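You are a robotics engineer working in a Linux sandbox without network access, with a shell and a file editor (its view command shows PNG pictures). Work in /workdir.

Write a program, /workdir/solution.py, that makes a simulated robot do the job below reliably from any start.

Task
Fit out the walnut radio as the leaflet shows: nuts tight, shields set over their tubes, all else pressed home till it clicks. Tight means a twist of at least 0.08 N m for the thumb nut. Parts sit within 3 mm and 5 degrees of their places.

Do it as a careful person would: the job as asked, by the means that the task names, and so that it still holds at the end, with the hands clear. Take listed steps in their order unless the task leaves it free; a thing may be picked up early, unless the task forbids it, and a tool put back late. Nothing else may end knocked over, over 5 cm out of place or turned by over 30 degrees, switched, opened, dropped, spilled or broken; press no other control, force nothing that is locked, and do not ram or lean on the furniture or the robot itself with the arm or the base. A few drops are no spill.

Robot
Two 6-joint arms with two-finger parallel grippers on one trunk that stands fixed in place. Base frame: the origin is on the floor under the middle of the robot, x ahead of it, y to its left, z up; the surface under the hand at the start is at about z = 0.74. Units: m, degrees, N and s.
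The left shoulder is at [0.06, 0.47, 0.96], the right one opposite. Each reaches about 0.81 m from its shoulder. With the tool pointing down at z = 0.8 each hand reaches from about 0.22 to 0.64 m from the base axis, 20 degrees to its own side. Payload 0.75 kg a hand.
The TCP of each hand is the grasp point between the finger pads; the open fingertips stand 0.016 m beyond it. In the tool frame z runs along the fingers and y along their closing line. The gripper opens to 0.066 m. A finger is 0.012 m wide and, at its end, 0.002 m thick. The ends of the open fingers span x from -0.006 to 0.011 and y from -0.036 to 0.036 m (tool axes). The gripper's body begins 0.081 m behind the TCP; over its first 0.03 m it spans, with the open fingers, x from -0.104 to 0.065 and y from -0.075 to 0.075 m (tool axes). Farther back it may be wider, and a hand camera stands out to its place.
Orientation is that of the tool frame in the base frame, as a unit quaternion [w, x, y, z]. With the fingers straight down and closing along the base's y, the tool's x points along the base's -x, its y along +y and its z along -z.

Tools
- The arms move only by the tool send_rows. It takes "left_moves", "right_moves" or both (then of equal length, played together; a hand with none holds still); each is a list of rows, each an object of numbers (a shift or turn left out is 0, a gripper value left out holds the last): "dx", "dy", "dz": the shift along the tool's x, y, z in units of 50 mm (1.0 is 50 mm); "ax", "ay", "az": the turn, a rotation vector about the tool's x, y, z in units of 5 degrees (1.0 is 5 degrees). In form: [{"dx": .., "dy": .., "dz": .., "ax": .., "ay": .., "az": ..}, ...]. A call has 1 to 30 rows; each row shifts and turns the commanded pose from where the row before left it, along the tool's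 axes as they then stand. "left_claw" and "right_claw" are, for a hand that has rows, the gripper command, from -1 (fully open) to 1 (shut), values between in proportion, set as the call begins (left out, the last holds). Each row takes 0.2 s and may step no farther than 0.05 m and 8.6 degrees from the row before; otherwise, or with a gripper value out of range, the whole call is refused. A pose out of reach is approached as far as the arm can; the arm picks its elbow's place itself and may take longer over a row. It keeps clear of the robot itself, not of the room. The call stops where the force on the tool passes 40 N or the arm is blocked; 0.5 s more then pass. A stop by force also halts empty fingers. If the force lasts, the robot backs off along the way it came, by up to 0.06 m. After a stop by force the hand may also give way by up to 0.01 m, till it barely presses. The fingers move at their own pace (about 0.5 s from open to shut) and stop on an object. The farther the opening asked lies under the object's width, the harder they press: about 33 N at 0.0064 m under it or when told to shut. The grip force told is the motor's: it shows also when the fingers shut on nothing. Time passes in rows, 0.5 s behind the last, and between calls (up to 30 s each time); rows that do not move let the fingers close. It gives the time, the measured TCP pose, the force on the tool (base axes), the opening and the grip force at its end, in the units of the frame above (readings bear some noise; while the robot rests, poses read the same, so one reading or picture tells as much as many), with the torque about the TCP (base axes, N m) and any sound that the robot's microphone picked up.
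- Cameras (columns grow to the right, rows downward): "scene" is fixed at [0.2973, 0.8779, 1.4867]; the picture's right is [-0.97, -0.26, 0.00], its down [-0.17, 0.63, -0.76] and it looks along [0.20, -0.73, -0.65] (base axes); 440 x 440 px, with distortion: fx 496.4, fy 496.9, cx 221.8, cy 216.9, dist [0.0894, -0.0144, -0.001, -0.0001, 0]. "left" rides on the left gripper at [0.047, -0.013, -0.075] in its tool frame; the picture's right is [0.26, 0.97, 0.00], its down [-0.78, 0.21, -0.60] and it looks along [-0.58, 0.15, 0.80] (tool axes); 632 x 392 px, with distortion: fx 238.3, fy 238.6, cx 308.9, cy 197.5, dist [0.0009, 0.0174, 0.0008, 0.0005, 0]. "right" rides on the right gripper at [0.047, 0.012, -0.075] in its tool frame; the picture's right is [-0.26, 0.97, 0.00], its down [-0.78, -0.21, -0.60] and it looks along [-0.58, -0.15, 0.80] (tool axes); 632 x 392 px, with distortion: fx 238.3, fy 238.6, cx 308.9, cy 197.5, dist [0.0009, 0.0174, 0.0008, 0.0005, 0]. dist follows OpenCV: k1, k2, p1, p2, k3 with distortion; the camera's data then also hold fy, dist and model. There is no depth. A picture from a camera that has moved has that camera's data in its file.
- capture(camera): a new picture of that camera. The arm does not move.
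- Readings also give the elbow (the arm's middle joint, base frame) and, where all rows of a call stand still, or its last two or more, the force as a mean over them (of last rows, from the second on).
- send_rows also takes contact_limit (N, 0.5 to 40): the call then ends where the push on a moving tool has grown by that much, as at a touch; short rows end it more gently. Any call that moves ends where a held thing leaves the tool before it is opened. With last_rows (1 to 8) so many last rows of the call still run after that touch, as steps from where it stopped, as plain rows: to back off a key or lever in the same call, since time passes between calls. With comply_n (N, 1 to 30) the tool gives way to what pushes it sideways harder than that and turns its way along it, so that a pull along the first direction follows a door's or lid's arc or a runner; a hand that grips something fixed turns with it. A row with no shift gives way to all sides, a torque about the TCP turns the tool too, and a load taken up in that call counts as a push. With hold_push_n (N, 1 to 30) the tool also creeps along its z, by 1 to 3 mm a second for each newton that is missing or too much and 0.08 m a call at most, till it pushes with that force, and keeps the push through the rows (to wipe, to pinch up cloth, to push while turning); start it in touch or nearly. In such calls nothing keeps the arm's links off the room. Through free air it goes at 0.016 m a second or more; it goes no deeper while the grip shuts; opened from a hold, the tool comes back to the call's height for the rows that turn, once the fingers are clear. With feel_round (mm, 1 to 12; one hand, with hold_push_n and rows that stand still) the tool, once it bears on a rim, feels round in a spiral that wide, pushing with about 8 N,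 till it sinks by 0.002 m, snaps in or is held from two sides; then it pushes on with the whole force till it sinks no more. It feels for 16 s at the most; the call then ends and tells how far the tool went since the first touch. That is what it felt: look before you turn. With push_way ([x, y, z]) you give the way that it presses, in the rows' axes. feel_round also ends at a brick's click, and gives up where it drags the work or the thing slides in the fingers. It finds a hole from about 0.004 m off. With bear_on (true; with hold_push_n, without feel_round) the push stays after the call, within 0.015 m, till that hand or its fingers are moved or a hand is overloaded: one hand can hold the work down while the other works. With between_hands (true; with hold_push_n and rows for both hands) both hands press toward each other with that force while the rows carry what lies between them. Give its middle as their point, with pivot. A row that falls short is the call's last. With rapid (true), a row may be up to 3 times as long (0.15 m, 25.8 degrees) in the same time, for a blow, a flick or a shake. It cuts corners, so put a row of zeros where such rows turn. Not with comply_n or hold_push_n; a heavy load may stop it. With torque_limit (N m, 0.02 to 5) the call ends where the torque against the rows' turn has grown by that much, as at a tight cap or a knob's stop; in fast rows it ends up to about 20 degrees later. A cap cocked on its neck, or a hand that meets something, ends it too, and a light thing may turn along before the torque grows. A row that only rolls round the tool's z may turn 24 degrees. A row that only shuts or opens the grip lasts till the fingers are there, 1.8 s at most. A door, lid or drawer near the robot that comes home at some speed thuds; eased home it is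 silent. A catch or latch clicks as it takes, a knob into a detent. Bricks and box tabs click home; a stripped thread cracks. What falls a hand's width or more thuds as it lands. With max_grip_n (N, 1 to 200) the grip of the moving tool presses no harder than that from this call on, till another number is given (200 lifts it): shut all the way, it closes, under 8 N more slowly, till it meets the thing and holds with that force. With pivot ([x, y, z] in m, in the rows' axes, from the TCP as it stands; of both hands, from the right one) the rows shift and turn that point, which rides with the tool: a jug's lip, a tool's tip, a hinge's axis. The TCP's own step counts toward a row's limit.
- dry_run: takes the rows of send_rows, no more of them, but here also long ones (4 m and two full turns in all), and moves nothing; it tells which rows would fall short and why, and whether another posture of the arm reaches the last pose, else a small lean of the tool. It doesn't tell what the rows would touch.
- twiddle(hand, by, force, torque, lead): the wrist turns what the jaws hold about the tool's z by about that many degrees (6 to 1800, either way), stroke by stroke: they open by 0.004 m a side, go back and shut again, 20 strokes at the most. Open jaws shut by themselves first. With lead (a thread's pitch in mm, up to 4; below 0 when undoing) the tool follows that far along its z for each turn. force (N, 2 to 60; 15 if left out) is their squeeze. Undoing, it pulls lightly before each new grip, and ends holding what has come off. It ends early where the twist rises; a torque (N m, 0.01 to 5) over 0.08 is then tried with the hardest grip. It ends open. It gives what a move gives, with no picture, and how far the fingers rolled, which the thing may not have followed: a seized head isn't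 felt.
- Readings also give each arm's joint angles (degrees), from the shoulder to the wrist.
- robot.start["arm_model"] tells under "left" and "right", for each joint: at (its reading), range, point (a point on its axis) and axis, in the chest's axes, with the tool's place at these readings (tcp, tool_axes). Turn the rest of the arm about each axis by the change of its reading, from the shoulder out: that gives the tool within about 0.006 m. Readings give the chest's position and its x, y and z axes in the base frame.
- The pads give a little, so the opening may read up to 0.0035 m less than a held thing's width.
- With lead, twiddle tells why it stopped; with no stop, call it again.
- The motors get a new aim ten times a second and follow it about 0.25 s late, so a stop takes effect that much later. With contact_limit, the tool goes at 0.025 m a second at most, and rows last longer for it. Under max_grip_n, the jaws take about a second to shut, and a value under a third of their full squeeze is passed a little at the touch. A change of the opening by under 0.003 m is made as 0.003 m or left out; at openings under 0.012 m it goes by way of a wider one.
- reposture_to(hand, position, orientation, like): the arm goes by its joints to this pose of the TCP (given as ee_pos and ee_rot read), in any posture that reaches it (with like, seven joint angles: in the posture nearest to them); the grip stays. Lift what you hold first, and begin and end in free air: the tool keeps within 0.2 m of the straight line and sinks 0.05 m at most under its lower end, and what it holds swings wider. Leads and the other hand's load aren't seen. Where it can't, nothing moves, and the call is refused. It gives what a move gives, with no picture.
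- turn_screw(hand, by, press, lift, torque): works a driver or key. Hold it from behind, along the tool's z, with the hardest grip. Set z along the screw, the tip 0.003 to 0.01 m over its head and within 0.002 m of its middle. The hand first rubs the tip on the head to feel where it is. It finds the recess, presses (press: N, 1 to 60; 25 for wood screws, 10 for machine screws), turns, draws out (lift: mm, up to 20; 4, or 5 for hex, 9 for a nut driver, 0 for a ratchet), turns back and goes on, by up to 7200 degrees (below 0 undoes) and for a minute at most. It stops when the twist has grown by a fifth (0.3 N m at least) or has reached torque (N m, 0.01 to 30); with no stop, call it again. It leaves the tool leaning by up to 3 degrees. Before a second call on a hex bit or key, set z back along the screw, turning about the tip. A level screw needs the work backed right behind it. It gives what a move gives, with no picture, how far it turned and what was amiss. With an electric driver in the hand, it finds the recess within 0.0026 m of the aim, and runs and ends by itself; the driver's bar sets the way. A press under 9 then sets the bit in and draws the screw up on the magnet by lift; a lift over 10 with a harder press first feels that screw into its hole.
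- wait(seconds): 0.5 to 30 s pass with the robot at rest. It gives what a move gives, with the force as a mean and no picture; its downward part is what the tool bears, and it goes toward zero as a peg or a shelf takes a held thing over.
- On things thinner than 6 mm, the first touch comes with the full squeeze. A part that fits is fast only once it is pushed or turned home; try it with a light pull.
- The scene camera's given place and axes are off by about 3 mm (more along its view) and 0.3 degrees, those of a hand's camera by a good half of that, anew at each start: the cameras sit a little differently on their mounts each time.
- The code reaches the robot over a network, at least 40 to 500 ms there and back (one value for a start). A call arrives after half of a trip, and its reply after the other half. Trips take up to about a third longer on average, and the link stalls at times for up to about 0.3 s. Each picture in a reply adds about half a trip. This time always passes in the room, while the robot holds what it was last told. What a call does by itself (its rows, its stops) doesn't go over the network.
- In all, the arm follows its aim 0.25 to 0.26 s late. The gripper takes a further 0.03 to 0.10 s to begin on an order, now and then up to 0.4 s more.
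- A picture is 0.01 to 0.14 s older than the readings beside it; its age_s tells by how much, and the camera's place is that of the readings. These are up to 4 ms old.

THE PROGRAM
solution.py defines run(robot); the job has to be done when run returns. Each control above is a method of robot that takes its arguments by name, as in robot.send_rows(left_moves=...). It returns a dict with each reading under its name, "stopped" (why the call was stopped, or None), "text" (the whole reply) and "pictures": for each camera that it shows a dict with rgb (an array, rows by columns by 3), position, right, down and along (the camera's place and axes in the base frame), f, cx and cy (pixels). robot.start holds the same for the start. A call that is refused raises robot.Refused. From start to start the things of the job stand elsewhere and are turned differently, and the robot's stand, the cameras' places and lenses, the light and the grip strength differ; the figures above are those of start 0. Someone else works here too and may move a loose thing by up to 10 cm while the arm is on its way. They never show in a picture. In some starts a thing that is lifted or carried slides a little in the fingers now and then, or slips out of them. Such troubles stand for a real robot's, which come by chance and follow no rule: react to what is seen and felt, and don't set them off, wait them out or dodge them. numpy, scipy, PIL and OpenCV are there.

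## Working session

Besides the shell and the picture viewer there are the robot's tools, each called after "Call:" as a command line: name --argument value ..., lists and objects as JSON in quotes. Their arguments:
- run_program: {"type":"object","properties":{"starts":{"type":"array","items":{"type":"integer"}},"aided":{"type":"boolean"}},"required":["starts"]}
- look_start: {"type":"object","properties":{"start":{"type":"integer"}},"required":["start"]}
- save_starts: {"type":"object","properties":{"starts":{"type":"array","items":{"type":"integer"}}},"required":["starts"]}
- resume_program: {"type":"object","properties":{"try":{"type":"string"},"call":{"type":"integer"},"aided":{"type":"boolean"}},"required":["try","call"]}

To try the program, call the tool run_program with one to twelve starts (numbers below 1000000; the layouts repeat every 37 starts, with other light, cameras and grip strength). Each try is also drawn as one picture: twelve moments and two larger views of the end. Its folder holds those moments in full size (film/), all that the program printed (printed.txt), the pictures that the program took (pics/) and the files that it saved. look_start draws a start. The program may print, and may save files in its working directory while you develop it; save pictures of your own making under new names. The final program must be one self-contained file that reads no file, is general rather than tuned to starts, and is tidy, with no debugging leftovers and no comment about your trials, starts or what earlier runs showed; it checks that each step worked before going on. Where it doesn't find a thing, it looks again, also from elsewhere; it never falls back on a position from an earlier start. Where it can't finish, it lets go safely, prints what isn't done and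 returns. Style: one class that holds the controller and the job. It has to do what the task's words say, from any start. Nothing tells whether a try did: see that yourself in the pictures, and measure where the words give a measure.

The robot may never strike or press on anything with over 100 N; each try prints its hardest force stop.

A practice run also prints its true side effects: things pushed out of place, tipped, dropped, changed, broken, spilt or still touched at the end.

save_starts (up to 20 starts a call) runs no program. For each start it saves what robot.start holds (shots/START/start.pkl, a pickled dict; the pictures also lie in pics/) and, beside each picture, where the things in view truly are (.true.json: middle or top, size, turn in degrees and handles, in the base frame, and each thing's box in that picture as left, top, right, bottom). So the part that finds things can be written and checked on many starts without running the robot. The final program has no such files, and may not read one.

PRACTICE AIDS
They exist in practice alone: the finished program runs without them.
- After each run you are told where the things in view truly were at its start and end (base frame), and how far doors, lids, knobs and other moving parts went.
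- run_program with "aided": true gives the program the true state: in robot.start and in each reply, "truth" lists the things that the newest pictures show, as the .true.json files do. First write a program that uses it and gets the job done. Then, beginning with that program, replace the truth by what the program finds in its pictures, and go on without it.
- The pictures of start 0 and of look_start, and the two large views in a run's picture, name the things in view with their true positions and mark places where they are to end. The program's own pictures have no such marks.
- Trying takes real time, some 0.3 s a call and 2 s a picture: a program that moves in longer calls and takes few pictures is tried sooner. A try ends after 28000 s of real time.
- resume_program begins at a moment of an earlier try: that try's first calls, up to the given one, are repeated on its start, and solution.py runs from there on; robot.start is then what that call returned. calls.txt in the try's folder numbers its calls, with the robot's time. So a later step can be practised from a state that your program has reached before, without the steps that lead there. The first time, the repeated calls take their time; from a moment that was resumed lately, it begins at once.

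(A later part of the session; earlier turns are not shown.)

Call:
run_program --starts '[2,16,36,43,58,63,81,90]'

```text
start 2: the program ran to its end; ended at 403 s after 175 calls; force stops 0; side effects: none; picture: runs/052_start2/film.png
truly, at the start (base frame, m): walnut radio middle [0.484, 0.036, 0.78], turned -93.0 degrees; tube shield middle [0.614, 0.275, 0.79], turned -104.0 degrees; tube shield middle [0.648, 0.365, 0.79], turned -70.0 degrees; thumb nut middle [0.596, -0.306, 0.747], turned -92.0 degrees; thumb nut middle [0.485, -0.332, 0.747], turned -95.0 degrees; radio tube middle [0.386, 0.358, 0.791], turned -103.0 degrees; radio tube middle [0.455, 0.342, 0.791], turned -103.0 degrees; radio tube middle [0.37, 0.29, 0.791], turned -103.0 degrees; radio tube middle [0.439, 0.274, 0.791], turned -103.0 degrees; red coil middle [0.563, 0.485, 0.771], turned -73.0 degrees; green coil middle [0.452, 0.478, 0.771], turned -58.0 degrees; yellow coil middle [0.545, 0.371, 0.771], turned -121.0 degrees; tuning dial middle [0.378, -0.195, 0.752], turned -76.0 degrees; tuning dial middle [0.385, -0.299, 0.752], turned -87.0 degrees; small knob middle [0.645, -0.081, 0.752], turned -84.0 degrees; small knob middle [0.467, -0.253, 0.752], turned -59.0 degrees
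truly, at the end (base frame, m): walnut radio middle [0.484, 0.036, 0.78], turned -93.0 degrees; tube shield middle [0.614, 0.275, 0.79], turned -104.0 degrees; tube shield middle [0.648, 0.365, 0.79], turned -70.0 degrees; thumb nut middle [0.596, -0.306, 0.747], turned -92.0 degrees; thumb nut middle [0.485, -0.332, 0.747], turned -95.0 degrees; radio tube middle [0.386, 0.358, 0.791], turned -103.0 degrees; radio tube middle [0.455, 0.342, 0.791], turned -103.0 degrees; radio tube middle [0.37, 0.29, 0.791], turned -103.0 degrees; radio tube middle [0.439, 0.274, 0.791], turned -103.0 degrees; red coil middle [0.563, 0.485, 0.771], turned -73.0 degrees; green coil middle [0.452, 0.478, 0.771], turned -58.0 degrees; yellow coil middle [0.545, 0.371, 0.771], turned -121.0 degrees; tuning dial middle [0.378, -0.195, 0.752], turned -76.0 degrees; tuning dial middle [0.385, -0.299, 0.752], turned -87.0 degrees; small knob middle [0.645, -0.081, 0.752], turned -84.0 degrees; small knob middle [0.467, -0.253, 0.752], turned -59.0 degrees
1(68) 1(67) 2(64) 2(60)

start 16: the program ran to its end; ended at 370 s after 172 calls; force stops 0; side effects: none; picture: runs/052_start16/film.png
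truly, at the start (base frame, m): walnut radio middle [0.54, 0.136, 0.78], turned -90.0 degrees; tube shield middle [0.623, 0.365, 0.79], turned -90.0 degrees; tube shield middle [0.672, 0.454, 0.79], turned -115.0 degrees; thumb nut middle [0.543, -0.187, 0.747], turned -65.0 degrees; thumb nut middle [0.54, -0.265, 0.747], turned -104.0 degrees; radio tube middle [0.482, 0.456, 0.791], turned -93.0 degrees; radio tube middle [0.552, 0.452, 0.791], turned -93.0 degrees; radio tube middle [0.478, 0.386, 0.791], turned -93.0 degrees; radio tube middle [0.548, 0.382, 0.791], turned -93.0 degrees; red coil middle [0.735, 0.533, 0.771], turned -105.0 degrees; green coil middle [0.385, 0.427, 0.771], turned -55.0 degrees; yellow coil middle [0.408, 0.542, 0.771], turned -109.0 degrees; tuning dial middle [0.378, -0.043, 0.752], turned -105.0 degrees; tuning dial middle [0.334, -0.162, 0.752], turned -125.0 degrees; small knob middle [0.475, -0.095, 0.752], turned -102.0 degrees; small knob middle [0.528, -0.076, 0.752], turned -92.0 degrees
truly, at the end (base frame, m): walnut radio middle [0.54, 0.136, 0.78], turned -90.0 degrees; tube shield middle [0.623, 0.365, 0.79], turned -90.0 degrees; tube shield middle [0.672, 0.454, 0.79], turned -115.0 degrees; thumb nut middle [0.543, -0.187, 0.747], turned -65.0 degrees; thumb nut middle [0.54, -0.265, 0.747], turned -104.0 degrees; radio tube middle [0.482, 0.456, 0.791], turned -93.0 degrees; radio tube middle [0.552, 0.452, 0.791], turned -93.0 degrees; radio tube middle [0.478, 0.386, 0.791], turned -93.0 degrees; radio tube middle [0.548, 0.382, 0.791], turned -93.0 degrees; red coil middle [0.735, 0.533, 0.771], turned -105.0 degrees; green coil middle [0.385, 0.427, 0.771], turned -55.0 degrees; yellow coil middle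 [0.408, 0.542, 0.771], turned -109.0 degrees; tuning dial middle [0.378, -0.043, 0.752], turned -105.0 degrees; tuning dial middle [0.334, -0.162, 0.752], turned -125.0 degrees; small knob middle [0.475, -0.095, 0.752], turned -102.0 degrees; small knob middle [0.528, -0.076, 0.752], turned -92.0 degrees
1(57) 1(52) 1(51) 1(47)

start 36: the program ran to its end; ended at 354 s after 167 calls; force stops 0; side effects: none; picture: runs/052_start36/film.png
truly, at the start (base frame, m): walnut radio middle [0.558, 0.047, 0.78], turned -91.0 degrees; tube shield middle [0.649, 0.279, 0.79], turned -103.0 degrees; tube shield middle [0.704, 0.362, 0.79], turned -65.0 degrees; thumb nut middle [0.6, -0.317, 0.747], turned -74.0 degrees; thumb nut middle [0.571, -0.268, 0.747], turned -85.0 degrees; radio tube middle [0.345, 0.328, 0.791], turned -61.0 degrees; radio tube middle [0.406, 0.362, 0.791], turned -61.0 degrees; radio tube middle [0.379, 0.267, 0.791], turned -61.0 degrees; radio tube middle [0.44, 0.301, 0.791], turned -61.0 degrees; red coil middle [0.564, 0.319, 0.771], turned -91.0 degrees; green coil middle [0.438, 0.483, 0.771], turned -76.0 degrees; yellow coil middle [0.504, 0.473, 0.771], turned -75.0 degrees; tuning dial middle [0.393, -0.099, 0.752], turned -93.0 degrees; tuning dial middle [0.333, -0.189, 0.752], turned -111.0 degrees; small knob middle [0.561, -0.17, 0.752], turned -108.0 degrees; small knob middle [0.476, -0.257, 0.752], turned -86.0 degrees
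truly, at the end (base frame, m): walnut radio middle [0.558, 0.047, 0.78], turned -91.0 degrees; tube shield middle [0.649, 0.279, 0.79], turned -103.0 degrees; tube shield middle [0.704, 0.362, 0.79], turned -65.0 degrees; thumb nut middle [0.571, -0.268, 0.747], turned -85.0 degrees; radio tube middle [0.345, 0.328, 0.791], turned -61.0 degrees; radio tube middle [0.406, 0.362, 0.791], turned -61.0 degrees; radio tube middle [0.379, 0.267, 0.791], turned -61.0 degrees; radio tube middle [0.44, 0.301, 0.791], turned -61.0 degrees; red coil middle [0.564, 0.319, 0.771], turned -91.0 degrees; green coil middle [0.438, 0.483, 0.771], turned -76.0 degrees; yellow coil middle [0.504, 0.473, 0.771], turned -75.0 degrees; tuning dial middle [0.393, -0.099, 0.752], turned -93.0 degrees; small knob middle [0.561, -0.17, 0.752], turned -108.0 degrees; small knob middle [0.476, -0.257, 0.752], turned -86.0 degrees; horn driver middle [0.622, -0.08, 0.823], turned -109.0 degrees; horn middle [0.657, -0.097, 0.923], turned 64.0 degrees
1(63) 1(59) 1(57) 3(55)

start 43: the program ran to its end; ended at 353 s after 163 calls; force stops 0; side effects: none; picture: runs/052_start43/film.png
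truly, at the start (base frame, m): walnut radio middle [0.512, 0.057, 0.78], turned -90.0 degrees; tube shield middle [0.592, 0.262, 0.79], turned -89.0 degrees; tube shield middle [0.636, 0.368, 0.79], turned -129.0 degrees; thumb nut middle [0.592, -0.241, 0.747], turned -100.0 degrees; thumb nut middle [0.503, -0.374, 0.747], turned -92.0 degrees; radio tube middle [0.409, 0.338, 0.791], turned -73.0 degrees; radio tube middle [0.476, 0.358, 0.791], turned -73.0 degrees; radio tube middle [0.43, 0.271, 0.791], turned -73.0 degrees; radio tube middle [0.497, 0.291, 0.791], turned -73.0 degrees; red coil middle [0.703, 0.445, 0.771], turned -56.0 degrees; green coil middle [0.435, 0.446, 0.771], turned -85.0 degrees; yellow coil middle [0.525, 0.478, 0.771], turned -119.0 degrees; tuning dial middle [0.363, -0.179, 0.752], turned -58.0 degrees; tuning dial middle [0.371, -0.298, 0.752], turned -122.0 degrees; small knob middle [0.431, -0.192, 0.752], turned -92.0 degrees; small knob middle [0.502, -0.249, 0.752], turned -109.0 degrees
truly, at the end (base frame, m): walnut radio middle [0.512, 0.057, 0.78], turned -90.0 degrees; tube shield middle [0.592, 0.262, 0.79], turned -89.0 degrees; tube shield middle [0.636, 0.368, 0.79], turned -129.0 degrees; thumb nut middle [0.503, -0.374, 0.747], turned -92.0 degrees; radio tube middle [0.409, 0.338, 0.791], turned -73.0 degrees; radio tube middle [0.476, 0.358, 0.791], turned -73.0 degrees; radio tube middle [0.43, 0.271, 0.791], turned -73.0 degrees; radio tube middle [0.497, 0.291, 0.791], turned -73.0 degrees; red coil middle [0.703, 0.445, 0.771], turned -56.0 degrees; green coil middle [0.435, 0.446, 0.771], turned -85.0 degrees; yellow coil middle [0.525, 0.478, 0.771], turned -119.0 degrees; tuning dial middle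 [0.363, -0.179, 0.752], turned -58.0 degrees; tuning dial middle [0.371, -0.298, 0.752], turned -122.0 degrees; small knob middle [0.431, -0.192, 0.752], turned -92.0 degrees; small knob middle [0.502, -0.249, 0.752], turned -109.0 degrees; horn driver middle [0.58, -0.068, 0.824], turned -91.0 degrees
1(61) 1(57) 1(57) 2(57)

start 58: the program ran to its end; ended at 407 s after 166 calls; force stops 0; side effects: none; picture: runs/052_start58/film.png
truly, at the start (base frame, m): walnut radio middle [0.554, 0.035, 0.78], turned -92.0 degrees; tube shield middle [0.724, 0.264, 0.79], turned -64.0 degrees; tube shield middle [0.648, 0.373, 0.79], turned -98.0 degrees; thumb nut middle [0.522, -0.278, 0.747], turned -85.0 degrees; thumb nut middle [0.437, -0.339, 0.747], turned -83.0 degrees; radio tube middle [0.465, 0.344, 0.791], turned -82.0 degrees; radio tube middle [0.534, 0.354, 0.791], turned -82.0 degrees; radio tube middle [0.475, 0.275, 0.791], turned -82.0 degrees; radio tube middle [0.544, 0.285, 0.791], turned -82.0 degrees; red coil middle [0.729, 0.437, 0.771], turned -61.0 degrees; green coil middle [0.463, 0.479, 0.771], turned -115.0 degrees; yellow coil middle [0.555, 0.481, 0.771], turned -89.0 degrees; tuning dial middle [0.366, -0.156, 0.752], turned -110.0 degrees; tuning dial middle [0.384, -0.26, 0.752], turned -70.0 degrees; small knob middle [0.487, -0.207, 0.752], turned -86.0 degrees; small knob middle [0.531, -0.218, 0.752], turned -89.0 degrees
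truly, at the end (base frame, m): walnut radio middle [0.554, 0.035, 0.78], turned -92.0 degrees; tube shield middle [0.724, 0.264, 0.79], turned -64.0 degrees; tube shield middle [0.648, 0.373, 0.79], turned -98.0 degrees; thumb nut middle [0.522, -0.278, 0.747], turned -85.0 degrees; thumb nut middle [0.437, -0.339, 0.747], turned -83.0 degrees; radio tube middle [0.465, 0.344, 0.791], turned -82.0 degrees; radio tube middle [0.534, 0.354, 0.791], turned -82.0 degrees; radio tube middle [0.475, 0.275, 0.791], turned -82.0 degrees; radio tube middle [0.544, 0.285, 0.791], turned -82.0 degrees; red coil middle [0.729, 0.437, 0.771], turned -61.0 degrees; green coil middle [0.463, 0.479, 0.771], turned -115.0 degrees; yellow coil middle [0.555, 0.481, 0.771], turned -89.0 degrees; tuning dial middle [0.366, -0.156, 0.752], turned -110.0 degrees; tuning dial middle [0.384, -0.26, 0.752], turned -70.0 degrees; small knob middle [0.487, -0.207, 0.752], turned -86.0 degrees; small knob middle [0.531, -0.218, 0.752], turned -89.0 degrees
1(56) 1(51) 1(50) 2(47)

start 63: the program ran to its end; ended at 350 s after 158 calls; force stops 0; side effects: none; picture: runs/052_start63/film.png
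truly, at the start (base frame, m): walnut radio middle [0.554, 0.053, 0.78], turned -83.0 degrees; tube shield middle [0.637, 0.28, 0.79], turned -96.0 degrees; tube shield middle [0.666, 0.387, 0.79], turned -110.0 degrees; thumb nut middle [0.587, -0.313, 0.747], turned -112.0 degrees; thumb nut middle [0.523, -0.279, 0.747], turned -74.0 degrees; radio tube middle [0.422, 0.343, 0.791], turned -82.0 degrees; radio tube middle [0.491, 0.354, 0.791], turned -82.0 degrees; radio tube middle [0.432, 0.274, 0.791], turned -82.0 degrees; radio tube middle [0.501, 0.284, 0.791], turned -82.0 degrees; red coil middle [0.531, 0.42, 0.771], turned -111.0 degrees; green coil middle [0.356, 0.313, 0.771], turned -79.0 degrees; yellow coil middle [0.461, 0.486, 0.771], turned -72.0 degrees; tuning dial middle [0.358, -0.168, 0.752], turned -109.0 degrees; tuning dial middle [0.461, -0.19, 0.752], turned -103.0 degrees; small knob middle [0.552, -0.173, 0.752], turned -87.0 degrees; small knob middle [0.578, -0.247, 0.752], turned -83.0 degrees
truly, at the end (base frame, m): walnut radio middle [0.554, 0.053, 0.78], turned -83.0 degrees; tube shield middle [0.637, 0.28, 0.79], turned -96.0 degrees; tube shield middle [0.666, 0.387, 0.79], turned -110.0 degrees; thumb nut middle [0.523, -0.279, 0.747], turned -74.0 degrees; radio tube middle [0.422, 0.343, 0.791], turned -82.0 degrees; radio tube middle [0.491, 0.354, 0.791], turned -82.0 degrees; radio tube middle [0.432, 0.274, 0.791], turned -82.0 degrees; radio tube middle [0.501, 0.284, 0.791], turned -82.0 degrees; red coil middle [0.531, 0.42, 0.771], turned -111.0 degrees; green coil middle [0.356, 0.313, 0.771], turned -79.0 degrees; yellow coil middle [0.461, 0.486, 0.771], turned -72.0 degrees; tuning dial middle [0.358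, -0.168, 0.752], turned -109.0 degrees; tuning dial middle [0.461, -0.19, 0.752], turned -103.0 degrees; small knob middle [0.552, -0.173, 0.752], turned -87.0 degrees; small knob middle [0.578, -0.247, 0.752], turned -83.0 degrees; horn driver middle [0.635, -0.063, 0.823], turned -111.0 degrees
1(60) 1(54) 2(47) 1(39)

start 81: the program ran to its end; ended at 439 s after 186 calls; force stops 0; side effects: none; picture: runs/052_start81/film.png
truly, at the start (base frame, m): walnut radio middle [0.478, 0.035, 0.78], turned -89.0 degrees; tube shield middle [0.597, 0.257, 0.79], turned -66.0 degrees; tube shield middle [0.625, 0.396, 0.79], turned -68.0 degrees; thumb nut middle [0.578, -0.33, 0.747], turned -109.0 degrees; thumb nut middle [0.503, -0.332, 0.747], turned -96.0 degrees; radio tube middle [0.431, 0.362, 0.791], turned -86.0 degrees; radio tube middle [0.501, 0.367, 0.791], turned -86.0 degrees; radio tube middle [0.436, 0.292, 0.791], turned -86.0 degrees; radio tube middle [0.506, 0.297, 0.791], turned -86.0 degrees; red coil middle [0.737, 0.36, 0.771], turned -119.0 degrees; green coil middle [0.356, 0.39, 0.771], turned -114.0 degrees; yellow coil middle [0.483, 0.463, 0.771], turned -78.0 degrees; tuning dial middle [0.402, -0.191, 0.752], turned -109.0 degrees; tuning dial middle [0.365, -0.283, 0.752], turned -108.0 degrees; small knob middle [0.633, -0.07, 0.752], turned -88.0 degrees; small knob middle [0.569, -0.165, 0.752], turned -70.0 degrees
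truly, at the end (base frame, m): walnut radio middle [0.478, 0.035, 0.78], turned -89.0 degrees; tube shield middle [0.597, 0.257, 0.79], turned -66.0 degrees; tube shield middle [0.625, 0.396, 0.79], turned -68.0 degrees; thumb nut middle [0.578, -0.33, 0.747], turned -109.0 degrees; thumb nut middle [0.503, -0.332, 0.747], turned -96.0 degrees; radio tube middle [0.431, 0.362, 0.791], turned -86.0 degrees; radio tube middle [0.501, 0.367, 0.791], turned -86.0 degrees; radio tube middle [0.436, 0.292, 0.791], turned -86.0 degrees; radio tube middle [0.506, 0.297, 0.791], turned -86.0 degrees; red coil middle [0.737, 0.36, 0.771], turned -119.0 degrees; green coil middle [0.356, 0.39, 0.771], turned -114.0 degrees; yellow coil middle [0.483, 0.463, 0.771], turned -78.0 degrees; tuning dial middle [0.402, -0.191, 0.752], turned -109.0 degrees; tuning dial middle [0.365, -0.283, 0.752], turned -108.0 degrees; small knob middle [0.633, -0.07, 0.752], turned -88.0 degrees; small knob middle [0.569, -0.165, 0.752], turned -70.0 degrees
1(62) 2(58) 2(48) 2(45)

start 90: the program ran to its end; ended at 397 s after 188 calls; force stops 0; side effects: none; picture: runs/052_start90/film.png
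truly, at the start (base frame, m): walnut radio middle [0.54, 0.136, 0.78], turned -90.0 degrees; tube shield middle [0.623, 0.364, 0.79], turned -90.0 degrees; tube shield middle [0.672, 0.454, 0.79], turned -115.0 degrees; thumb nut middle [0.543, -0.187, 0.747], turned -65.0 degrees; thumb nut middle [0.54, -0.265, 0.747], turned -104.0 degrees; radio tube middle [0.482, 0.455, 0.791], turned -93.0 degrees; radio tube middle [0.552, 0.451, 0.791], turned -93.0 degrees; radio tube middle [0.478, 0.385, 0.791], turned -93.0 degrees; radio tube middle [0.548, 0.382, 0.791], turned -93.0 degrees; red coil middle [0.736, 0.533, 0.771], turned -105.0 degrees; green coil middle [0.385, 0.427, 0.771], turned -55.0 degrees; yellow coil middle [0.408, 0.542, 0.771], turned -109.0 degrees; tuning dial middle [0.378, -0.043, 0.752], turned -105.0 degrees; tuning dial middle [0.333, -0.162, 0.752], turned -125.0 degrees; small knob middle [0.475, -0.096, 0.752], turned -102.0 degrees; small knob middle [0.528, -0.076, 0.752], turned -92.0 degrees
truly, at the end (base frame, m): walnut radio middle [0.54, 0.136, 0.78], turned -90.0 degrees; tube shield middle [0.623, 0.364, 0.79], turned -90.0 degrees; tube shield middle [0.672, 0.454, 0.79], turned -115.0 degrees; thumb nut middle [0.543, -0.187, 0.747], turned -65.0 degrees; thumb nut middle [0.54, -0.265, 0.747], turned -104.0 degrees; radio tube middle [0.482, 0.455, 0.791], turned -93.0 degrees; radio tube middle [0.552, 0.451, 0.791], turned -93.0 degrees; radio tube middle [0.478, 0.385, 0.791], turned -93.0 degrees; radio tube middle [0.548, 0.382, 0.791], turned -93.0 degrees; red coil middle [0.736, 0.533, 0.771], turned -105.0 degrees; green coil middle [0.385, 0.427, 0.771], turned -55.0 degrees; yellow coil middle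 [0.408, 0.542, 0.771], turned -109.0 degrees; tuning dial middle [0.378, -0.043, 0.752], turned -105.0 degrees; tuning dial middle [0.333, -0.162, 0.752], turned -125.0 degrees; small knob middle [0.475, -0.096, 0.752], turned -102.0 degrees; small knob middle [0.528, -0.076, 0.752], turned -92.0 degrees
1(56) 1(51) 2(46) 3(45)
```

```bash
cd /workdir && cat src/*.py > solution.py && cp solution.py old/final3.py && cp -r src old/src13 && python3 -c "import ast;ast.parse(open('solution.py').read())" && awk 'length>120' solution.py | wc -l && diff old/final2.py solution.py; python3 -m pyflakes solution.py 2>&1 | head; grep -n "open(\|print(\|truth\|pickle" solution.py
```

```text
0
75a76,77
> # How far the horn is aimed beyond its socket, in the same terms.
> HORN_LEAD = np.array([1.3, 0])
1397a1400,1408
>     def driver_offset(self, view):
>         """How far (mm) to aim the horn outward and aside for where the driver shows, as the panel is out of sight."""
>         driver = self.seated("driver", DRIVER_CUP)
>         fit = self.sight(view, driver, [driver.frame], grid((3 * MM, MM), (3 * MM, MM), (2 * MM, MM)),
>                          [2 * MM, 2 * MM, 2 * MM, 0.5 * DEG, 0.5 * DEG, 1e-4])
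>         shift = carry(fit.frame - driver.frame, driver.kind.shape.height * UP)
>         out, aside, _ = shift @ about_z(self.bearing(self.hand, driver.frame[:3, 3])) / MM
>         return HORN_LEAD + 0.7 * np.clip((out, aside), -2, 2) * fit.good
> 
1417c1428,1429
<             if self.lower(axes, at, offset) and self.sink(over(kind.rest)):
---
>             aim = offset + self.driver_offset(view) if kind.bent else offset
>             if self.lower(axes, at, aim) and self.sink(over(kind.rest)):
1420c1432,1433
<             self.drive(self.line(self.tool(), over(kind.entry + 5 * MM), 4 * MM))
---
>             for height in (0.013, 0.007):
>                 self.drive(self.line(self.tool(), over(kind.entry + height), 4 * MM))
python3.13: No module named pyflakes
1718:        print(text)
```

Call:
run_program --starts '[64,65,66,67,68,69,70,71,72,73,92,93]' --aided false

```text
start 64: the program ran to its end; ended at 2018 s after 783 calls; force stops 0; side effects: none; picture: runs/053_start64/film.png
truly, at the start (base frame, m): walnut radio middle [0.524, 0.063, 0.78], turned -88.0 degrees; tube shield middle [0.641, 0.289, 0.79], turned -98.0 degrees; tube shield middle [0.596, 0.364, 0.79], turned -65.0 degrees; thumb nut middle [0.519, -0.289, 0.747], turned -66.0 degrees; thumb nut middle [0.487, -0.379, 0.747], turned -108.0 degrees; radio tube middle [0.41, 0.364, 0.791], turned -83.0 degrees; radio tube middle [0.479, 0.372, 0.791], turned -83.0 degrees; radio tube middle [0.418, 0.294, 0.791], turned -83.0 degrees; radio tube middle [0.488, 0.303, 0.791], turned -83.0 degrees; red coil middle [0.679, 0.459, 0.771], turned -114.0 degrees; green coil middle [0.376, 0.467, 0.771], turned -80.0 degrees; yellow coil middle [0.489, 0.478, 0.771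], turned -121.0 degrees; tuning dial middle [0.329, -0.058, 0.752], turned -127.0 degrees; tuning dial middle [0.427, -0.271, 0.752], turned -74.0 degrees; small knob middle [0.454, -0.16, 0.752], turned -126.0 degrees; small knob middle [0.521, -0.171, 0.752], turned -117.0 degrees
truly, at the end (base frame, m): walnut radio middle [0.526, 0.063, 0.78], turned -87.0 degrees; tube shield middle [0.59, 0.126, 0.85], turned -128.0 degrees; tube shield middle [0.587, 0.188, 0.85], turned -96.0 degrees; thumb nut middle [0.526, -0.025, 0.815], turned 4.0 degrees; thumb nut middle [0.528, -0.075, 0.815], turned -71.0 degrees; radio tube middle [0.595, 0.002, 0.845], turned -143.0 degrees; radio tube middle [0.592, 0.064, 0.845], turned -144.0 degrees; red coil middle [0.522, 0.155, 0.831], turned -133.0 degrees; green coil middle [0.524, 0.093, 0.831], turned -148.0 degrees; yellow coil middle [0.527, 0.031, 0.831], turned 149.0 degrees; tuning dial middle [0.455, 0.175, 0.813], turned -101.0 degrees; tuning dial middle [0.458, 0.1, 0.813], turned 13.0 degrees; small knob middle [0.465, -0.05, 0.813], turned -115.0 degrees; small knob middle [0.462, 0.015, 0.813], turned -102.0 degrees; horn driver middle [0.597, -0.059, 0.823], turned -26.0 degrees; horn middle [0.557, -0.06, 0.921], turned -88.0 degrees

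start 65: the program ran to its end; ended at 1805 s after 753 calls; force stops 0; side effects: none; picture: runs/053_start65/film.png
truly, at the start (base frame, m): walnut radio middle [0.543, 0.048, 0.78], turned -86.0 degrees; tube shield middle [0.653, 0.288, 0.79], turned -78.0 degrees; tube shield middle [0.672, 0.369, 0.79], turned -84.0 degrees; thumb nut middle [0.641, -0.162, 0.747], turned -104.0 degrees; thumb nut middle [0.488, -0.352, 0.747], turned -56.0 degrees; radio tube middle [0.45, 0.342, 0.791], turned -87.0 degrees; radio tube middle [0.52, 0.346, 0.791], turned -87.0 degrees; radio tube middle [0.454, 0.272, 0.791], turned -87.0 degrees; radio tube middle [0.524, 0.276, 0.791], turned -87.0 degrees; red coil middle [0.736, 0.413, 0.771], turned -84.0 degrees; green coil middle [0.37, 0.389, 0.771], turned -104.0 degrees; yellow coil middle [0.516, 0.421, 0.771], turned -114.0 degrees; tuning dial middle [0.376, -0.131, 0.752], turned -83.0 degrees; tuning dial middle [0.467, -0.201, 0.752], turned -121.0 degrees; small knob middle [0.575, -0.159, 0.752], turned -92.0 degrees; small knob middle [0.47, -0.271, 0.752], turned -99.0 degrees
truly, at the end (base frame, m): walnut radio middle [0.545, 0.048, 0.78], turned -85.0 degrees; tube shield middle [0.605, 0.113, 0.85], turned -109.0 degrees; tube shield middle [0.6, 0.175, 0.85], turned -119.0 degrees; thumb nut middle [0.553, -0.09, 0.815], turned -93.0 degrees; thumb nut middle [0.549, -0.04, 0.815], turned -73.0 degrees; radio tube middle [0.611, 0.052, 0.845], turned -147.0 degrees; red coil middle [0.537, 0.14, 0.831], turned -99.0 degrees; green coil middle [0.542, 0.078, 0.831], turned -159.0 degrees; yellow coil middle [0.548, 0.016, 0.831], turned 164.0 degrees; tuning dial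 middle [0.469, 0.157, 0.813], turned -28.0 degrees; tuning dial middle [0.476, 0.082, 0.813], turned -146.0 degrees; small knob middle [0.483, -0.003, 0.813], turned -121.0 degrees; small knob middle [0.489, -0.067, 0.813], turned -81.0 degrees; horn driver middle [0.621, -0.071, 0.823], turned -143.0 degrees; horn middle [0.582, -0.074, 0.922], turned -86.0 degrees; tube block middle [0.485, 0.31, 0.748], turned -86.0 degrees

start 66: the program ran to its end; ended at 1805 s after 797 calls; force stops 0; side effects: none; picture: runs/053_start66/film.png
truly, at the start (base frame, m): walnut radio middle [0.496, 0.053, 0.78], turned -88.0 degrees; tube shield middle [0.617, 0.264, 0.79], turned -94.0 degrees; tube shield middle [0.648, 0.39, 0.79], turned -98.0 degrees; thumb nut middle [0.577, -0.229, 0.747], turned -83.0 degrees; thumb nut middle [0.49, -0.379, 0.747], turned -112.0 degrees; radio tube middle [0.392, 0.349, 0.791], turned -68.0 degrees; radio tube middle [0.457, 0.375, 0.791], turned -68.0 degrees; radio tube middle [0.417, 0.284, 0.791], turned -68.0 degrees; radio tube middle [0.483, 0.31, 0.791], turned -68.0 degrees; red coil middle [0.562, 0.37, 0.771], turned -99.0 degrees; green coil middle [0.471, 0.454, 0.771], turned -55.0 degrees; yellow coil middle [0.546, 0.463, 0.771], turned -114.0 degrees; tuning dial middle [0.375, -0.189, 0.752], turned -95.0 degrees; tuning dial middle [0.453, -0.247, 0.752], turned -95.0 degrees; small knob middle [0.529, -0.15, 0.752], turned -87.0 degrees; small knob middle [0.482, -0.177, 0.752], turned -98.0 degrees
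truly, at the end (base frame, m): walnut radio middle [0.498, 0.053, 0.78], turned -87.0 degrees; tube shield middle [0.558, 0.179, 0.85], turned -119.0 degrees; tube shield middle [0.562, 0.116, 0.85], turned -140.0 degrees; thumb nut middle [0.499, -0.035, 0.815], turned -64.0 degrees; thumb nut middle [0.501, -0.085, 0.815], turned -80.0 degrees; radio tube middle [0.567, -0.007, 0.845], turned -129.0 degrees; radio tube middle [0.564, 0.054, 0.845], turned -118.0 degrees; red coil middle [0.494, 0.145, 0.831], turned -109.0 degrees; green coil middle [0.497, 0.083, 0.831], turned -94.0 degrees; yellow coil middle [0.5, 0.021, 0.831], turned -159.0 degrees; tuning dial middle [0.43, 0.09, 0.813], turned -141.0 degrees; tuning dial middle [0.426, 0.165, 0.813], turned -110.0 degrees; small knob middle [0.438, -0.06, 0.813], turned -105.0 degrees; small knob middle [0.434, 0.005, 0.813], turned -80.0 degrees; horn driver middle [0.57, -0.068, 0.823], turned -83.0 degrees; horn middle [0.531, -0.071, 0.922], turned -87.0 degrees

start 67: the program ran to its end; ended at 1837 s after 789 calls; force stops 0; side effects: none; picture: runs/053_start67/film.png
truly, at the start (base frame, m): walnut radio middle [0.477, 0.052, 0.78], turned -95.0 degrees; tube shield middle [0.625, 0.275, 0.79], turned -90.0 degrees; tube shield middle [0.659, 0.361, 0.79], turned -57.0 degrees; thumb nut middle [0.56, -0.295, 0.747], turned -94.0 degrees; thumb nut middle [0.613, -0.353, 0.747], turned -92.0 degrees; radio tube middle [0.377, 0.375, 0.791], turned -112.0 degrees; radio tube middle [0.442, 0.348, 0.791], turned -112.0 degrees; radio tube middle [0.35, 0.31, 0.791], turned -112.0 degrees; radio tube middle [0.415, 0.283, 0.791], turned -112.0 degrees; red coil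 middle [0.529, 0.376, 0.771], turned -72.0 degrees; green coil middle [0.444, 0.475, 0.771], turned -86.0 degrees; yellow coil middle [0.554, 0.314, 0.771], turned -118.0 degrees; tuning dial middle [0.392, -0.192, 0.752], turned -97.0 degrees; tuning dial middle [0.468, -0.254, 0.752], turned -101.0 degrees; small knob middle [0.457, -0.187, 0.752], turned -101.0 degrees; small knob middle [0.541, -0.234, 0.752], turned -103.0 degrees
truly, at the end (base frame, m): walnut radio middle [0.476, 0.051, 0.78], turned -95.0 degrees; tube shield middle [0.553, 0.166, 0.85], turned -119.0 degrees; tube shield middle [0.547, 0.104, 0.85], turned -100.0 degrees; thumb nut middle [0.46, -0.086, 0.815], turned -83.0 degrees; thumb nut middle [0.465, -0.036, 0.815], turned -63.0 degrees; radio tube middle [0.536, -0.018, 0.845], turned -174.0 degrees; radio tube middle [0.542, 0.043, 0.845], turned -156.0 degrees; red coil middle [0.484, 0.143, 0.831], turned -114.0 degrees; green coil middle [0.479, 0.081, 0.831], turned -114.0 degrees; yellow coil middle [0.473, 0.019, 0.831], turned -147.0 degrees; tuning dial middle [0.42, 0.171, 0.813], turned -112.0 degrees; small knob middle [0.401, -0.053, 0.813], turned -86.0 degrees; small knob middle [0.406, 0.012, 0.813], turned -74.0 degrees; horn driver middle [0.531, -0.079, 0.823], turned -104.0 degrees; horn middle [0.492, -0.075, 0.922], turned -96.0 degrees; tube block middle [0.393, 0.33, 0.748], turned -112.0 degrees
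nut: it isn't where it was seen

start 68: the program ran to its end; ended at 1909 s after 729 calls; force stops 0; side effects: none; picture: runs/053_start68/film.png
truly, at the start (base frame, m): walnut radio middle [0.491, 0.055, 0.78], turned -95.0 degrees; tube shield middle [0.585, 0.292, 0.79], turned -104.0 degrees; tube shield middle [0.66, 0.372, 0.79], turned -78.0 degrees; thumb nut middle [0.474, -0.329, 0.747], turned -74.0 degrees; thumb nut middle [0.565, -0.362, 0.747], turned -122.0 degrees; radio tube middle [0.347, 0.341, 0.791], turned -89.0 degrees; radio tube middle [0.417, 0.342, 0.791], turned -89.0 degrees; radio tube middle [0.347, 0.271, 0.791], turned -89.0 degrees; radio tube middle [0.417, 0.272, 0.791], turned -89.0 degrees; red coil middle [0.525, 0.494, 0.771], turned -100.0 degrees; green coil middle [0.407, 0.429, 0.771], turned -76.0 degrees; yellow coil middle [0.502, 0.423, 0.771], turned -126.0 degrees; tuning dial middle [0.356, -0.169, 0.752], turned -108.0 degrees; tuning dial middle [0.473, -0.233, 0.752], turned -71.0 degrees; small knob middle [0.655, -0.146, 0.752], turned -68.0 degrees; small knob middle [0.547, -0.181, 0.752], turned -82.0 degrees
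truly, at the end (base frame, m): walnut radio middle [0.491, 0.055, 0.78], turned -95.0 degrees; tube shield middle [0.567, 0.17, 0.85], turned -130.0 degrees; tube shield middle [0.562, 0.108, 0.85], turned -119.0 degrees; thumb nut middle [0.476, -0.083, 0.815], turned -51.0 degrees; thumb nut middle [0.48, -0.033, 0.815], turned -88.0 degrees; radio tube middle [0.557, 0.047, 0.845], turned -155.0 degrees; radio tube middle [0.552, -0.015, 0.845], turned -150.0 degrees; red coil middle [0.499, 0.146, 0.831], turned -154.0 degrees; green coil middle [0.494, 0.084, 0.831], turned -96.0 degrees; yellow coil middle [0.489, 0.023, 0.831], turned -166.0 degrees; tuning dial middle [0.435, 0.174, 0.813], turned -86.0 degrees; horn driver middle [0.547, -0.075, 0.823], turned -89.0 degrees; horn middle [0.507, -0.071, 0.922], turned -97.0 degrees; tube block middle [0.38, 0.307, 0.748], turned -90.0 degrees

start 69: the program ran to its end; ended at 2028 s after 833 calls; force stops 0; side effects: none; picture: runs/053_start69/film.png
truly, at the start (base frame, m): walnut radio middle [0.52, 0.052, 0.78], turned -96.0 degrees; tube shield middle [0.55, 0.303, 0.79], turned -80.0 degrees; tube shield middle [0.619, 0.389, 0.79], turned -91.0 degrees; thumb nut middle [0.579, -0.164, 0.747], turned -94.0 degrees; thumb nut middle [0.417, -0.364, 0.747], turned -95.0 degrees; radio tube middle [0.383, 0.344, 0.791], turned -76.0 degrees; radio tube middle [0.451, 0.361, 0.791], turned -76.0 degrees; radio tube middle [0.4, 0.276, 0.791], turned -76.0 degrees; radio tube middle [0.468, 0.293, 0.791], turned -76.0 degrees; red coil middle [0.704, 0.416, 0.771], turned -71.0 degrees; green coil middle [0.477, 0.469, 0.771], turned -117.0 degrees; yellow coil middle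 [0.534, 0.405, 0.771], turned -82.0 degrees; tuning dial middle [0.407, -0.195, 0.752], turned -70.0 degrees; tuning dial middle [0.508, -0.289, 0.752], turned -102.0 degrees; small knob middle [0.491, -0.194, 0.752], turned -96.0 degrees; small knob middle [0.537, -0.164, 0.752], turned -90.0 degrees
truly, at the end (base frame, m): walnut radio middle [0.519, 0.05, 0.78], turned -97.0 degrees; tube shield middle [0.599, 0.164, 0.85], turned -106.0 degrees; tube shield middle [0.592, 0.101, 0.85], turned -176.0 degrees; thumb nut middle [0.498, -0.086, 0.815], turned -67.0 degrees; thumb nut middle [0.504, -0.037, 0.815], turned -39.0 degrees; radio tube middle [0.577, -0.021, 0.845], turned -135.0 degrees; radio tube middle [0.584, 0.04, 0.845], turned -137.0 degrees; red coil middle [0.53, 0.142, 0.831], turned -101.0 degrees; green coil middle [0.522, 0.08, 0.831], turned -157.0 degrees; yellow coil middle [0.515, 0.019, 0.831], turned -163.0 degrees; tuning dial middle [0.458, 0.098, 0.813], turned -9.0 degrees; tuning dial middle [0.467, 0.172, 0.813], turned -39.0 degrees; small knob middle [0.448, 0.014, 0.813], turned -77.0 degrees; small knob middle [0.44, -0.051, 0.813], turned -105.0 degrees; horn driver middle [0.569, -0.082, 0.823], turned -89.0 degrees; horn middle [0.53, -0.076, 0.922], turned -98.0 degrees
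yellow coil: it isn't where it was seen

start 70: the program ran to its end; ended at 2047 s after 882 calls; force stops 0; side effects: none; picture: runs/053_start70/film.png
truly, at the start (base frame, m): walnut radio middle [0.563, 0.039, 0.78], turned -84.0 degrees; tube shield middle [0.668, 0.277, 0.79], turned -74.0 degrees; tube shield middle [0.571, 0.359, 0.79], turned -99.0 degrees; thumb nut middle [0.554, -0.293, 0.747], turned -82.0 degrees; thumb nut middle [0.465, -0.37, 0.747], turned -102.0 degrees; radio tube middle [0.401, 0.328, 0.791], turned -72.0 degrees; radio tube middle [0.468, 0.349, 0.791], turned -72.0 degrees; radio tube middle [0.423, 0.261, 0.791], turned -72.0 degrees; radio tube middle [0.49, 0.283, 0.791], turned -72.0 degrees; red coil middle [0.696, 0.464, 0.771], turned -83.0 degrees; green coil middle [0.474, 0.452, 0.771], turned -87.0 degrees; yellow coil middle [0.556, 0.431, 0.771], turned -101.0 degrees; tuning dial middle [0.383, -0.118, 0.752], turned -96.0 degrees; tuning dial middle [0.38, -0.288, 0.752], turned -89.0 degrees; small knob middle [0.467, -0.205, 0.752], turned -68.0 degrees; small knob middle [0.538, -0.209, 0.752], turned -69.0 degrees
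truly, at the end (base frame, m): walnut radio middle [0.567, 0.039, 0.78], turned -82.0 degrees; tube shield middle [0.624, 0.106, 0.85], turned -134.0 degrees; tube shield middle [0.617, 0.168, 0.85], turned -145.0 degrees; thumb nut middle [0.575, -0.049, 0.815], turned -43.0 degrees; thumb nut middle [0.582, -0.099, 0.815], turned -33.0 degrees; radio tube middle [0.642, -0.016, 0.845], turned -126.0 degrees; radio tube middle [0.633, 0.046, 0.845], turned -130.0 degrees; red coil middle [0.555, 0.13, 0.831], turned -102.0 degrees; green coil middle [0.563, 0.068, 0.831], turned -154.0 degrees; yellow coil middle [0.572, 0.007, 0.831], turned 176.0 degrees; tuning dial middle [0.486, 0.143, 0.813], turned -70.0 degrees; tuning dial middle [0.497, 0.069, 0.813], turned -8.0 degrees; small knob middle [0.517, -0.079, 0.813], turned -60.0 degrees; small knob middle [0.508, -0.015, 0.813], turned -37.0 degrees; horn driver middle [0.65, -0.076, 0.823], turned -146.0 degrees; horn middle [0.61, -0.08, 0.922], turned -84.0 degrees
dial: it isn't where it was seen

start 71: the program ran to its end; ended at 1829 s after 758 calls; force stops 0; side effects: none; picture: runs/053_start71/film.png
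truly, at the start (base frame, m): walnut radio middle [0.488, 0.067, 0.78], turned -89.0 degrees; tube shield middle [0.608, 0.29, 0.79], turned -74.0 degrees; tube shield middle [0.573, 0.38, 0.79], turned -107.0 degrees; thumb nut middle [0.548, -0.287, 0.747], turned -124.0 degrees; thumb nut middle [0.474, -0.381, 0.747], turned -55.0 degrees; radio tube middle [0.417, 0.366, 0.791], turned -106.0 degrees; radio tube middle [0.484, 0.347, 0.791], turned -106.0 degrees; radio tube middle [0.397, 0.299, 0.791], turned -106.0 degrees; radio tube middle [0.465, 0.279, 0.791], turned -106.0 degrees; red coil middle [0.691, 0.453, 0.771], turned -99.0 degrees; green coil middle [0.366, 0.445, 0.771], turned -99.0 degrees; yellow coil middle [0.513, 0.45, 0.771], turned -102.0 degrees; tuning dial middle [0.321, -0.123, 0.752], turned -105.0 degrees; tuning dial middle [0.458, -0.199, 0.752], turned -73.0 degrees; small knob middle [0.525, -0.136, 0.752], turned -84.0 degrees; small knob middle [0.523, -0.187, 0.752], turned -101.0 degrees
truly, at the end (base frame, m): walnut radio middle [0.489, 0.067, 0.78], turned -89.0 degrees; tube shield middle [0.554, 0.129, 0.85], turned -104.0 degrees; tube shield middle [0.553, 0.19, 0.85], turned -142.0 degrees; thumb nut middle [0.487, -0.021, 0.815], turned -99.0 degrees; thumb nut middle [0.489, -0.071, 0.815], turned -21.0 degrees; radio tube middle [0.557, 0.005, 0.845], turned -167.0 degrees; radio tube middle [0.555, 0.067, 0.845], turned -150.0 degrees; red coil middle [0.487, 0.159, 0.831], turned -119.0 degrees; green coil middle [0.488, 0.097, 0.831], turned -166.0 degrees; tuning dial middle [0.42, 0.18, 0.813], turned -48.0 degrees; tuning dial middle [0.422, 0.105, 0.813], turned -5.0 degrees; small knob middle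 [0.426, -0.045, 0.813], turned -101.0 degrees; small knob middle [0.424, 0.02, 0.813], turned -79.0 degrees; horn driver middle [0.558, -0.056, 0.823], turned -46.0 degrees; horn middle [0.519, -0.058, 0.921], turned -88.0 degrees; tube block middle [0.438, 0.324, 0.748], turned -106.0 degrees

start 72: the program ran to its end; ended at 1945 s after 867 calls; force stops 0; side effects: none; picture: runs/053_start72/film.png
truly, at the start (base frame, m): walnut radio middle [0.485, 0.063, 0.78], turned -87.0 degrees; tube shield middle [0.674, 0.261, 0.79], turned -74.0 degrees; tube shield middle [0.616, 0.389, 0.79], turned -125.0 degrees; thumb nut middle [0.566, -0.278, 0.747], turned -82.0 degrees; thumb nut middle [0.518, -0.273, 0.747], turned -56.0 degrees; radio tube middle [0.402, 0.364, 0.791], turned -80.0 degrees; radio tube middle [0.471, 0.377, 0.791], turned -80.0 degrees; radio tube middle [0.414, 0.295, 0.791], turned -80.0 degrees; radio tube middle [0.483, 0.308, 0.791], turned -80.0 degrees; red coil middle [0.688, 0.435, 0.771], turned -67.0 degrees; green coil middle [0.394, 0.464, 0.771], turned -95.0 degrees; yellow coil middle [0.541, 0.489, 0.771], turned -99.0 degrees; tuning dial middle [0.373, -0.203, 0.752], turned -106.0 degrees; tuning dial middle [0.448, -0.295, 0.752], turned -71.0 degrees; small knob middle [0.506, -0.172, 0.752], turned -90.0 degrees; small knob middle [0.607, -0.162, 0.752], turned -71.0 degrees
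truly, at the end (base frame, m): walnut radio middle [0.487, 0.063, 0.78], turned -86.0 degrees; tube shield middle [0.545, 0.19, 0.85], turned -100.0 degrees; tube shield middle [0.549, 0.128, 0.85], turned -152.0 degrees; thumb nut middle [0.489, -0.025, 0.815], turned -69.0 degrees; thumb nut middle [0.493, -0.074, 0.815], turned -34.0 degrees; radio tube middle [0.553, 0.066, 0.845], turned -137.0 degrees; radio tube middle [0.557, 0.004, 0.845], turned -147.0 degrees; red coil middle [0.48, 0.155, 0.831], turned -86.0 degrees; green coil middle [0.485, 0.093, 0.831], turned -106.0 degrees; yellow coil middle [0.489, 0.032, 0.831], turned -147.0 degrees; tuning dial middle [0.418, 0.099, 0.813], turned -149.0 degrees; tuning dial middle [0.413, 0.173, 0.813], turned -78.0 degrees; small knob middle [0.424, 0.014, 0.813], turned -70.0 degrees; small knob middle [0.429, -0.051, 0.813], turned -52.0 degrees; horn driver middle [0.562, -0.056, 0.823], turned -91.0 degrees; horn middle [0.522, -0.059, 0.922], turned -86.0 degrees
tube: it is out of reach

start 73: the program ran to its end; ended at 2059 s after 860 calls; force stops 0; side effects: none; picture: runs/053_start73/film.png
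truly, at the start (base frame, m): walnut radio middle [0.558, 0.047, 0.78], turned -91.0 degrees; tube shield middle [0.649, 0.279, 0.79], turned -103.0 degrees; tube shield middle [0.704, 0.362, 0.79], turned -65.0 degrees; thumb nut middle [0.6, -0.317, 0.747], turned -74.0 degrees; thumb nut middle [0.571, -0.268, 0.747], turned -85.0 degrees; radio tube middle [0.345, 0.328, 0.791], turned -61.0 degrees; radio tube middle [0.406, 0.362, 0.791], turned -61.0 degrees; radio tube middle [0.379, 0.267, 0.791], turned -61.0 degrees; radio tube middle [0.44, 0.301, 0.791], turned -61.0 degrees; red coil middle [0.564, 0.319, 0.771], turned -91.0 degrees; green coil middle [0.438, 0.483, 0.771], turned -76.0 degrees; yellow coil middle [0.504, 0.473, 0.771], turned -75.0 degrees; tuning dial middle [0.393, -0.099, 0.752], turned -93.0 degrees; tuning dial middle [0.333, -0.189, 0.752], turned -111.0 degrees; small knob middle [0.561, -0.17, 0.752], turned -108.0 degrees; small knob middle [0.476, -0.257, 0.752], turned -86.0 degrees
truly, at the end (base frame, m): walnut radio middle [0.561, 0.047, 0.78], turned -90.0 degrees; tube shield middle [0.628, 0.169, 0.85], turned -123.0 degrees; tube shield middle [0.627, 0.106, 0.85], turned -88.0 degrees; thumb nut middle [0.557, -0.041, 0.815], turned -72.0 degrees; thumb nut middle [0.557, -0.091, 0.815], turned -73.0 degrees; radio tube middle [0.627, -0.017, 0.845], turned -39.0 degrees; radio tube middle [0.627, 0.045, 0.845], turned -29.0 degrees; red coil middle [0.561, 0.139, 0.831], turned -107.0 degrees; green coil middle [0.561, 0.077, 0.831], turned -146.0 degrees; yellow coil middle [0.561, 0.015, 0.831], turned -72.0 degrees; tuning dial middle [0.495, 0.162, 0.813], turned -69.0 degrees; tuning dial middle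 [0.495, 0.087, 0.813], turned -150.0 degrees; small knob middle [0.495, 0.002, 0.813], turned -92.0 degrees; small knob middle [0.495, -0.063, 0.813], turned -71.0 degrees; horn driver middle [0.627, -0.078, 0.823], turned -108.0 degrees; horn middle [0.588, -0.077, 0.922], turned -92.0 degrees
driver: stopped in row 8 (right hand): the held thing left the tool; the commanded pose is now the measured one

start 92: the program ran to its end; ended at 2134 s after 875 calls; force stops 0; side effects: none; picture: runs/053_start92/film.png
truly, at the start (base frame, m): walnut radio middle [0.551, 0.041, 0.78], turned -86.0 degrees; tube shield middle [0.627, 0.28, 0.79], turned -102.0 degrees; tube shield middle [0.633, 0.355, 0.79], turned -114.0 degrees; thumb nut middle [0.516, -0.304, 0.747], turned -93.0 degrees; thumb nut middle [0.462, -0.34, 0.747], turned -109.0 degrees; radio tube middle [0.456, 0.335, 0.791], turned -70.0 degrees; radio tube middle [0.521, 0.36, 0.791], turned -70.0 degrees; radio tube middle [0.48, 0.27, 0.791], turned -70.0 degrees; radio tube middle [0.546, 0.294, 0.791], turned -70.0 degrees; red coil middle [0.645, 0.427, 0.771], turned -67.0 degrees; green coil middle [0.479, 0.477, 0.771], turned -68.0 degrees; yellow coil middle [0.552, 0.448, 0.771], turned -99.0 degrees; tuning dial middle [0.438, -0.2, 0.752], turned -99.0 degrees; tuning dial middle [0.401, -0.287, 0.752], turned -81.0 degrees; small knob middle [0.511, -0.17, 0.752], turned -97.0 degrees; small knob middle [0.562, -0.259, 0.752], turned -88.0 degrees
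truly, at the end (base frame, m): walnut radio middle [0.554, 0.042, 0.78], turned -85.0 degrees; tube shield middle [0.614, 0.109, 0.85], turned -161.0 degrees; tube shield middle [0.609, 0.169, 0.85], turned -147.0 degrees; thumb nut middle [0.558, -0.046, 0.815], turned -116.0 degrees; thumb nut middle [0.563, -0.096, 0.815], turned -123.0 degrees; radio tube middle [0.625, -0.016, 0.845], turned -174.0 degrees; radio tube middle [0.62, 0.046, 0.845], turned -132.0 degrees; red coil middle [0.545, 0.133, 0.831], turned -83.0 degrees; green coil middle [0.551, 0.071, 0.831], turned -123.0 degrees; yellow coil middle [0.557, 0.01, 0.831], turned 176.0 degrees; tuning dial middle [0.484, 0.075, 0.813], turned -128.0 degrees; tuning dial middle [0.477, 0.15, 0.813], turned -114.0 degrees; small knob middle [0.498, -0.074, 0.813], turned -117.0 degrees; small knob middle [0.492, -0.009, 0.813], turned -78.0 degrees; horn driver middle [0.63, -0.077, 0.823], turned -107.0 degrees; horn middle [0.591, -0.08, 0.921], turned -86.0 degrees
tube: it won't go into its place

start 93: the program ran to its end; ended at 1851 s after 778 calls; force stops 0; side effects: none; picture: runs/053_start93/film.png
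truly, at the start (base frame, m): walnut radio middle [0.543, 0.063, 0.78], turned -95.0 degrees; tube shield middle [0.601, 0.282, 0.79], turned -85.0 degrees; tube shield middle [0.615, 0.403, 0.79], turned -68.0 degrees; thumb nut middle [0.583, -0.315, 0.747], turned -97.0 degrees; thumb nut middle [0.532, -0.286, 0.747], turned -107.0 degrees; radio tube middle [0.431, 0.376, 0.791], turned -92.0 degrees; radio tube middle [0.501, 0.373, 0.791], turned -92.0 degrees; radio tube middle [0.429, 0.306, 0.791], turned -92.0 degrees; radio tube middle [0.498, 0.303, 0.791], turned -92.0 degrees; red coil middle [0.698, 0.347, 0.771], turned -83.0 degrees; green coil middle [0.363, 0.341, 0.771], turned -88.0 degrees; yellow coil middle [0.53, 0.474, 0.771], turned -119.0 degrees; tuning dial middle [0.354, -0.131, 0.752], turned -79.0 degrees; tuning dial middle [0.453, -0.273, 0.752], turned -89.0 degrees; horn driver middle [0.609, -0.203, 0.763], turned -96.0 degrees; horn middle [0.704, -0.326, 0.84], turned -17.0 degrees
truly, at the end (base frame, m): walnut radio middle [0.545, 0.063, 0.78], turned -94.0 degrees; tube shield middle [0.617, 0.118, 0.85], turned -158.0 degrees; tube shield middle [0.62, 0.18, 0.85], turned -119.0 degrees; thumb nut middle [0.535, -0.024, 0.815], turned -104.0 degrees; thumb nut middle [0.532, -0.074, 0.815], turned -83.0 degrees; radio tube middle [0.607, -0.005, 0.845], turned -154.0 degrees; radio tube middle [0.611, 0.057, 0.845], turned -155.0 degrees; red coil middle [0.552, 0.155, 0.831], turned -105.0 degrees; green coil middle [0.547, 0.093, 0.831], turned -148.0 degrees; yellow coil middle [0.543, 0.031, 0.831], turned 167.0 degrees; tuning dial middle [0.487, 0.182, 0.813], turned -19.0 degrees; tuning dial middle [0.482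, 0.107, 0.813], turned -107.0 degrees; small knob middle [0.472, -0.042, 0.813], turned -98.0 degrees; small knob middle [0.476, 0.023, 0.813], turned -65.0 degrees; horn driver middle [0.603, -0.066, 0.823], turned -106.0 degrees; horn middle [0.563, -0.063, 0.922], turned -95.0 degrees
```

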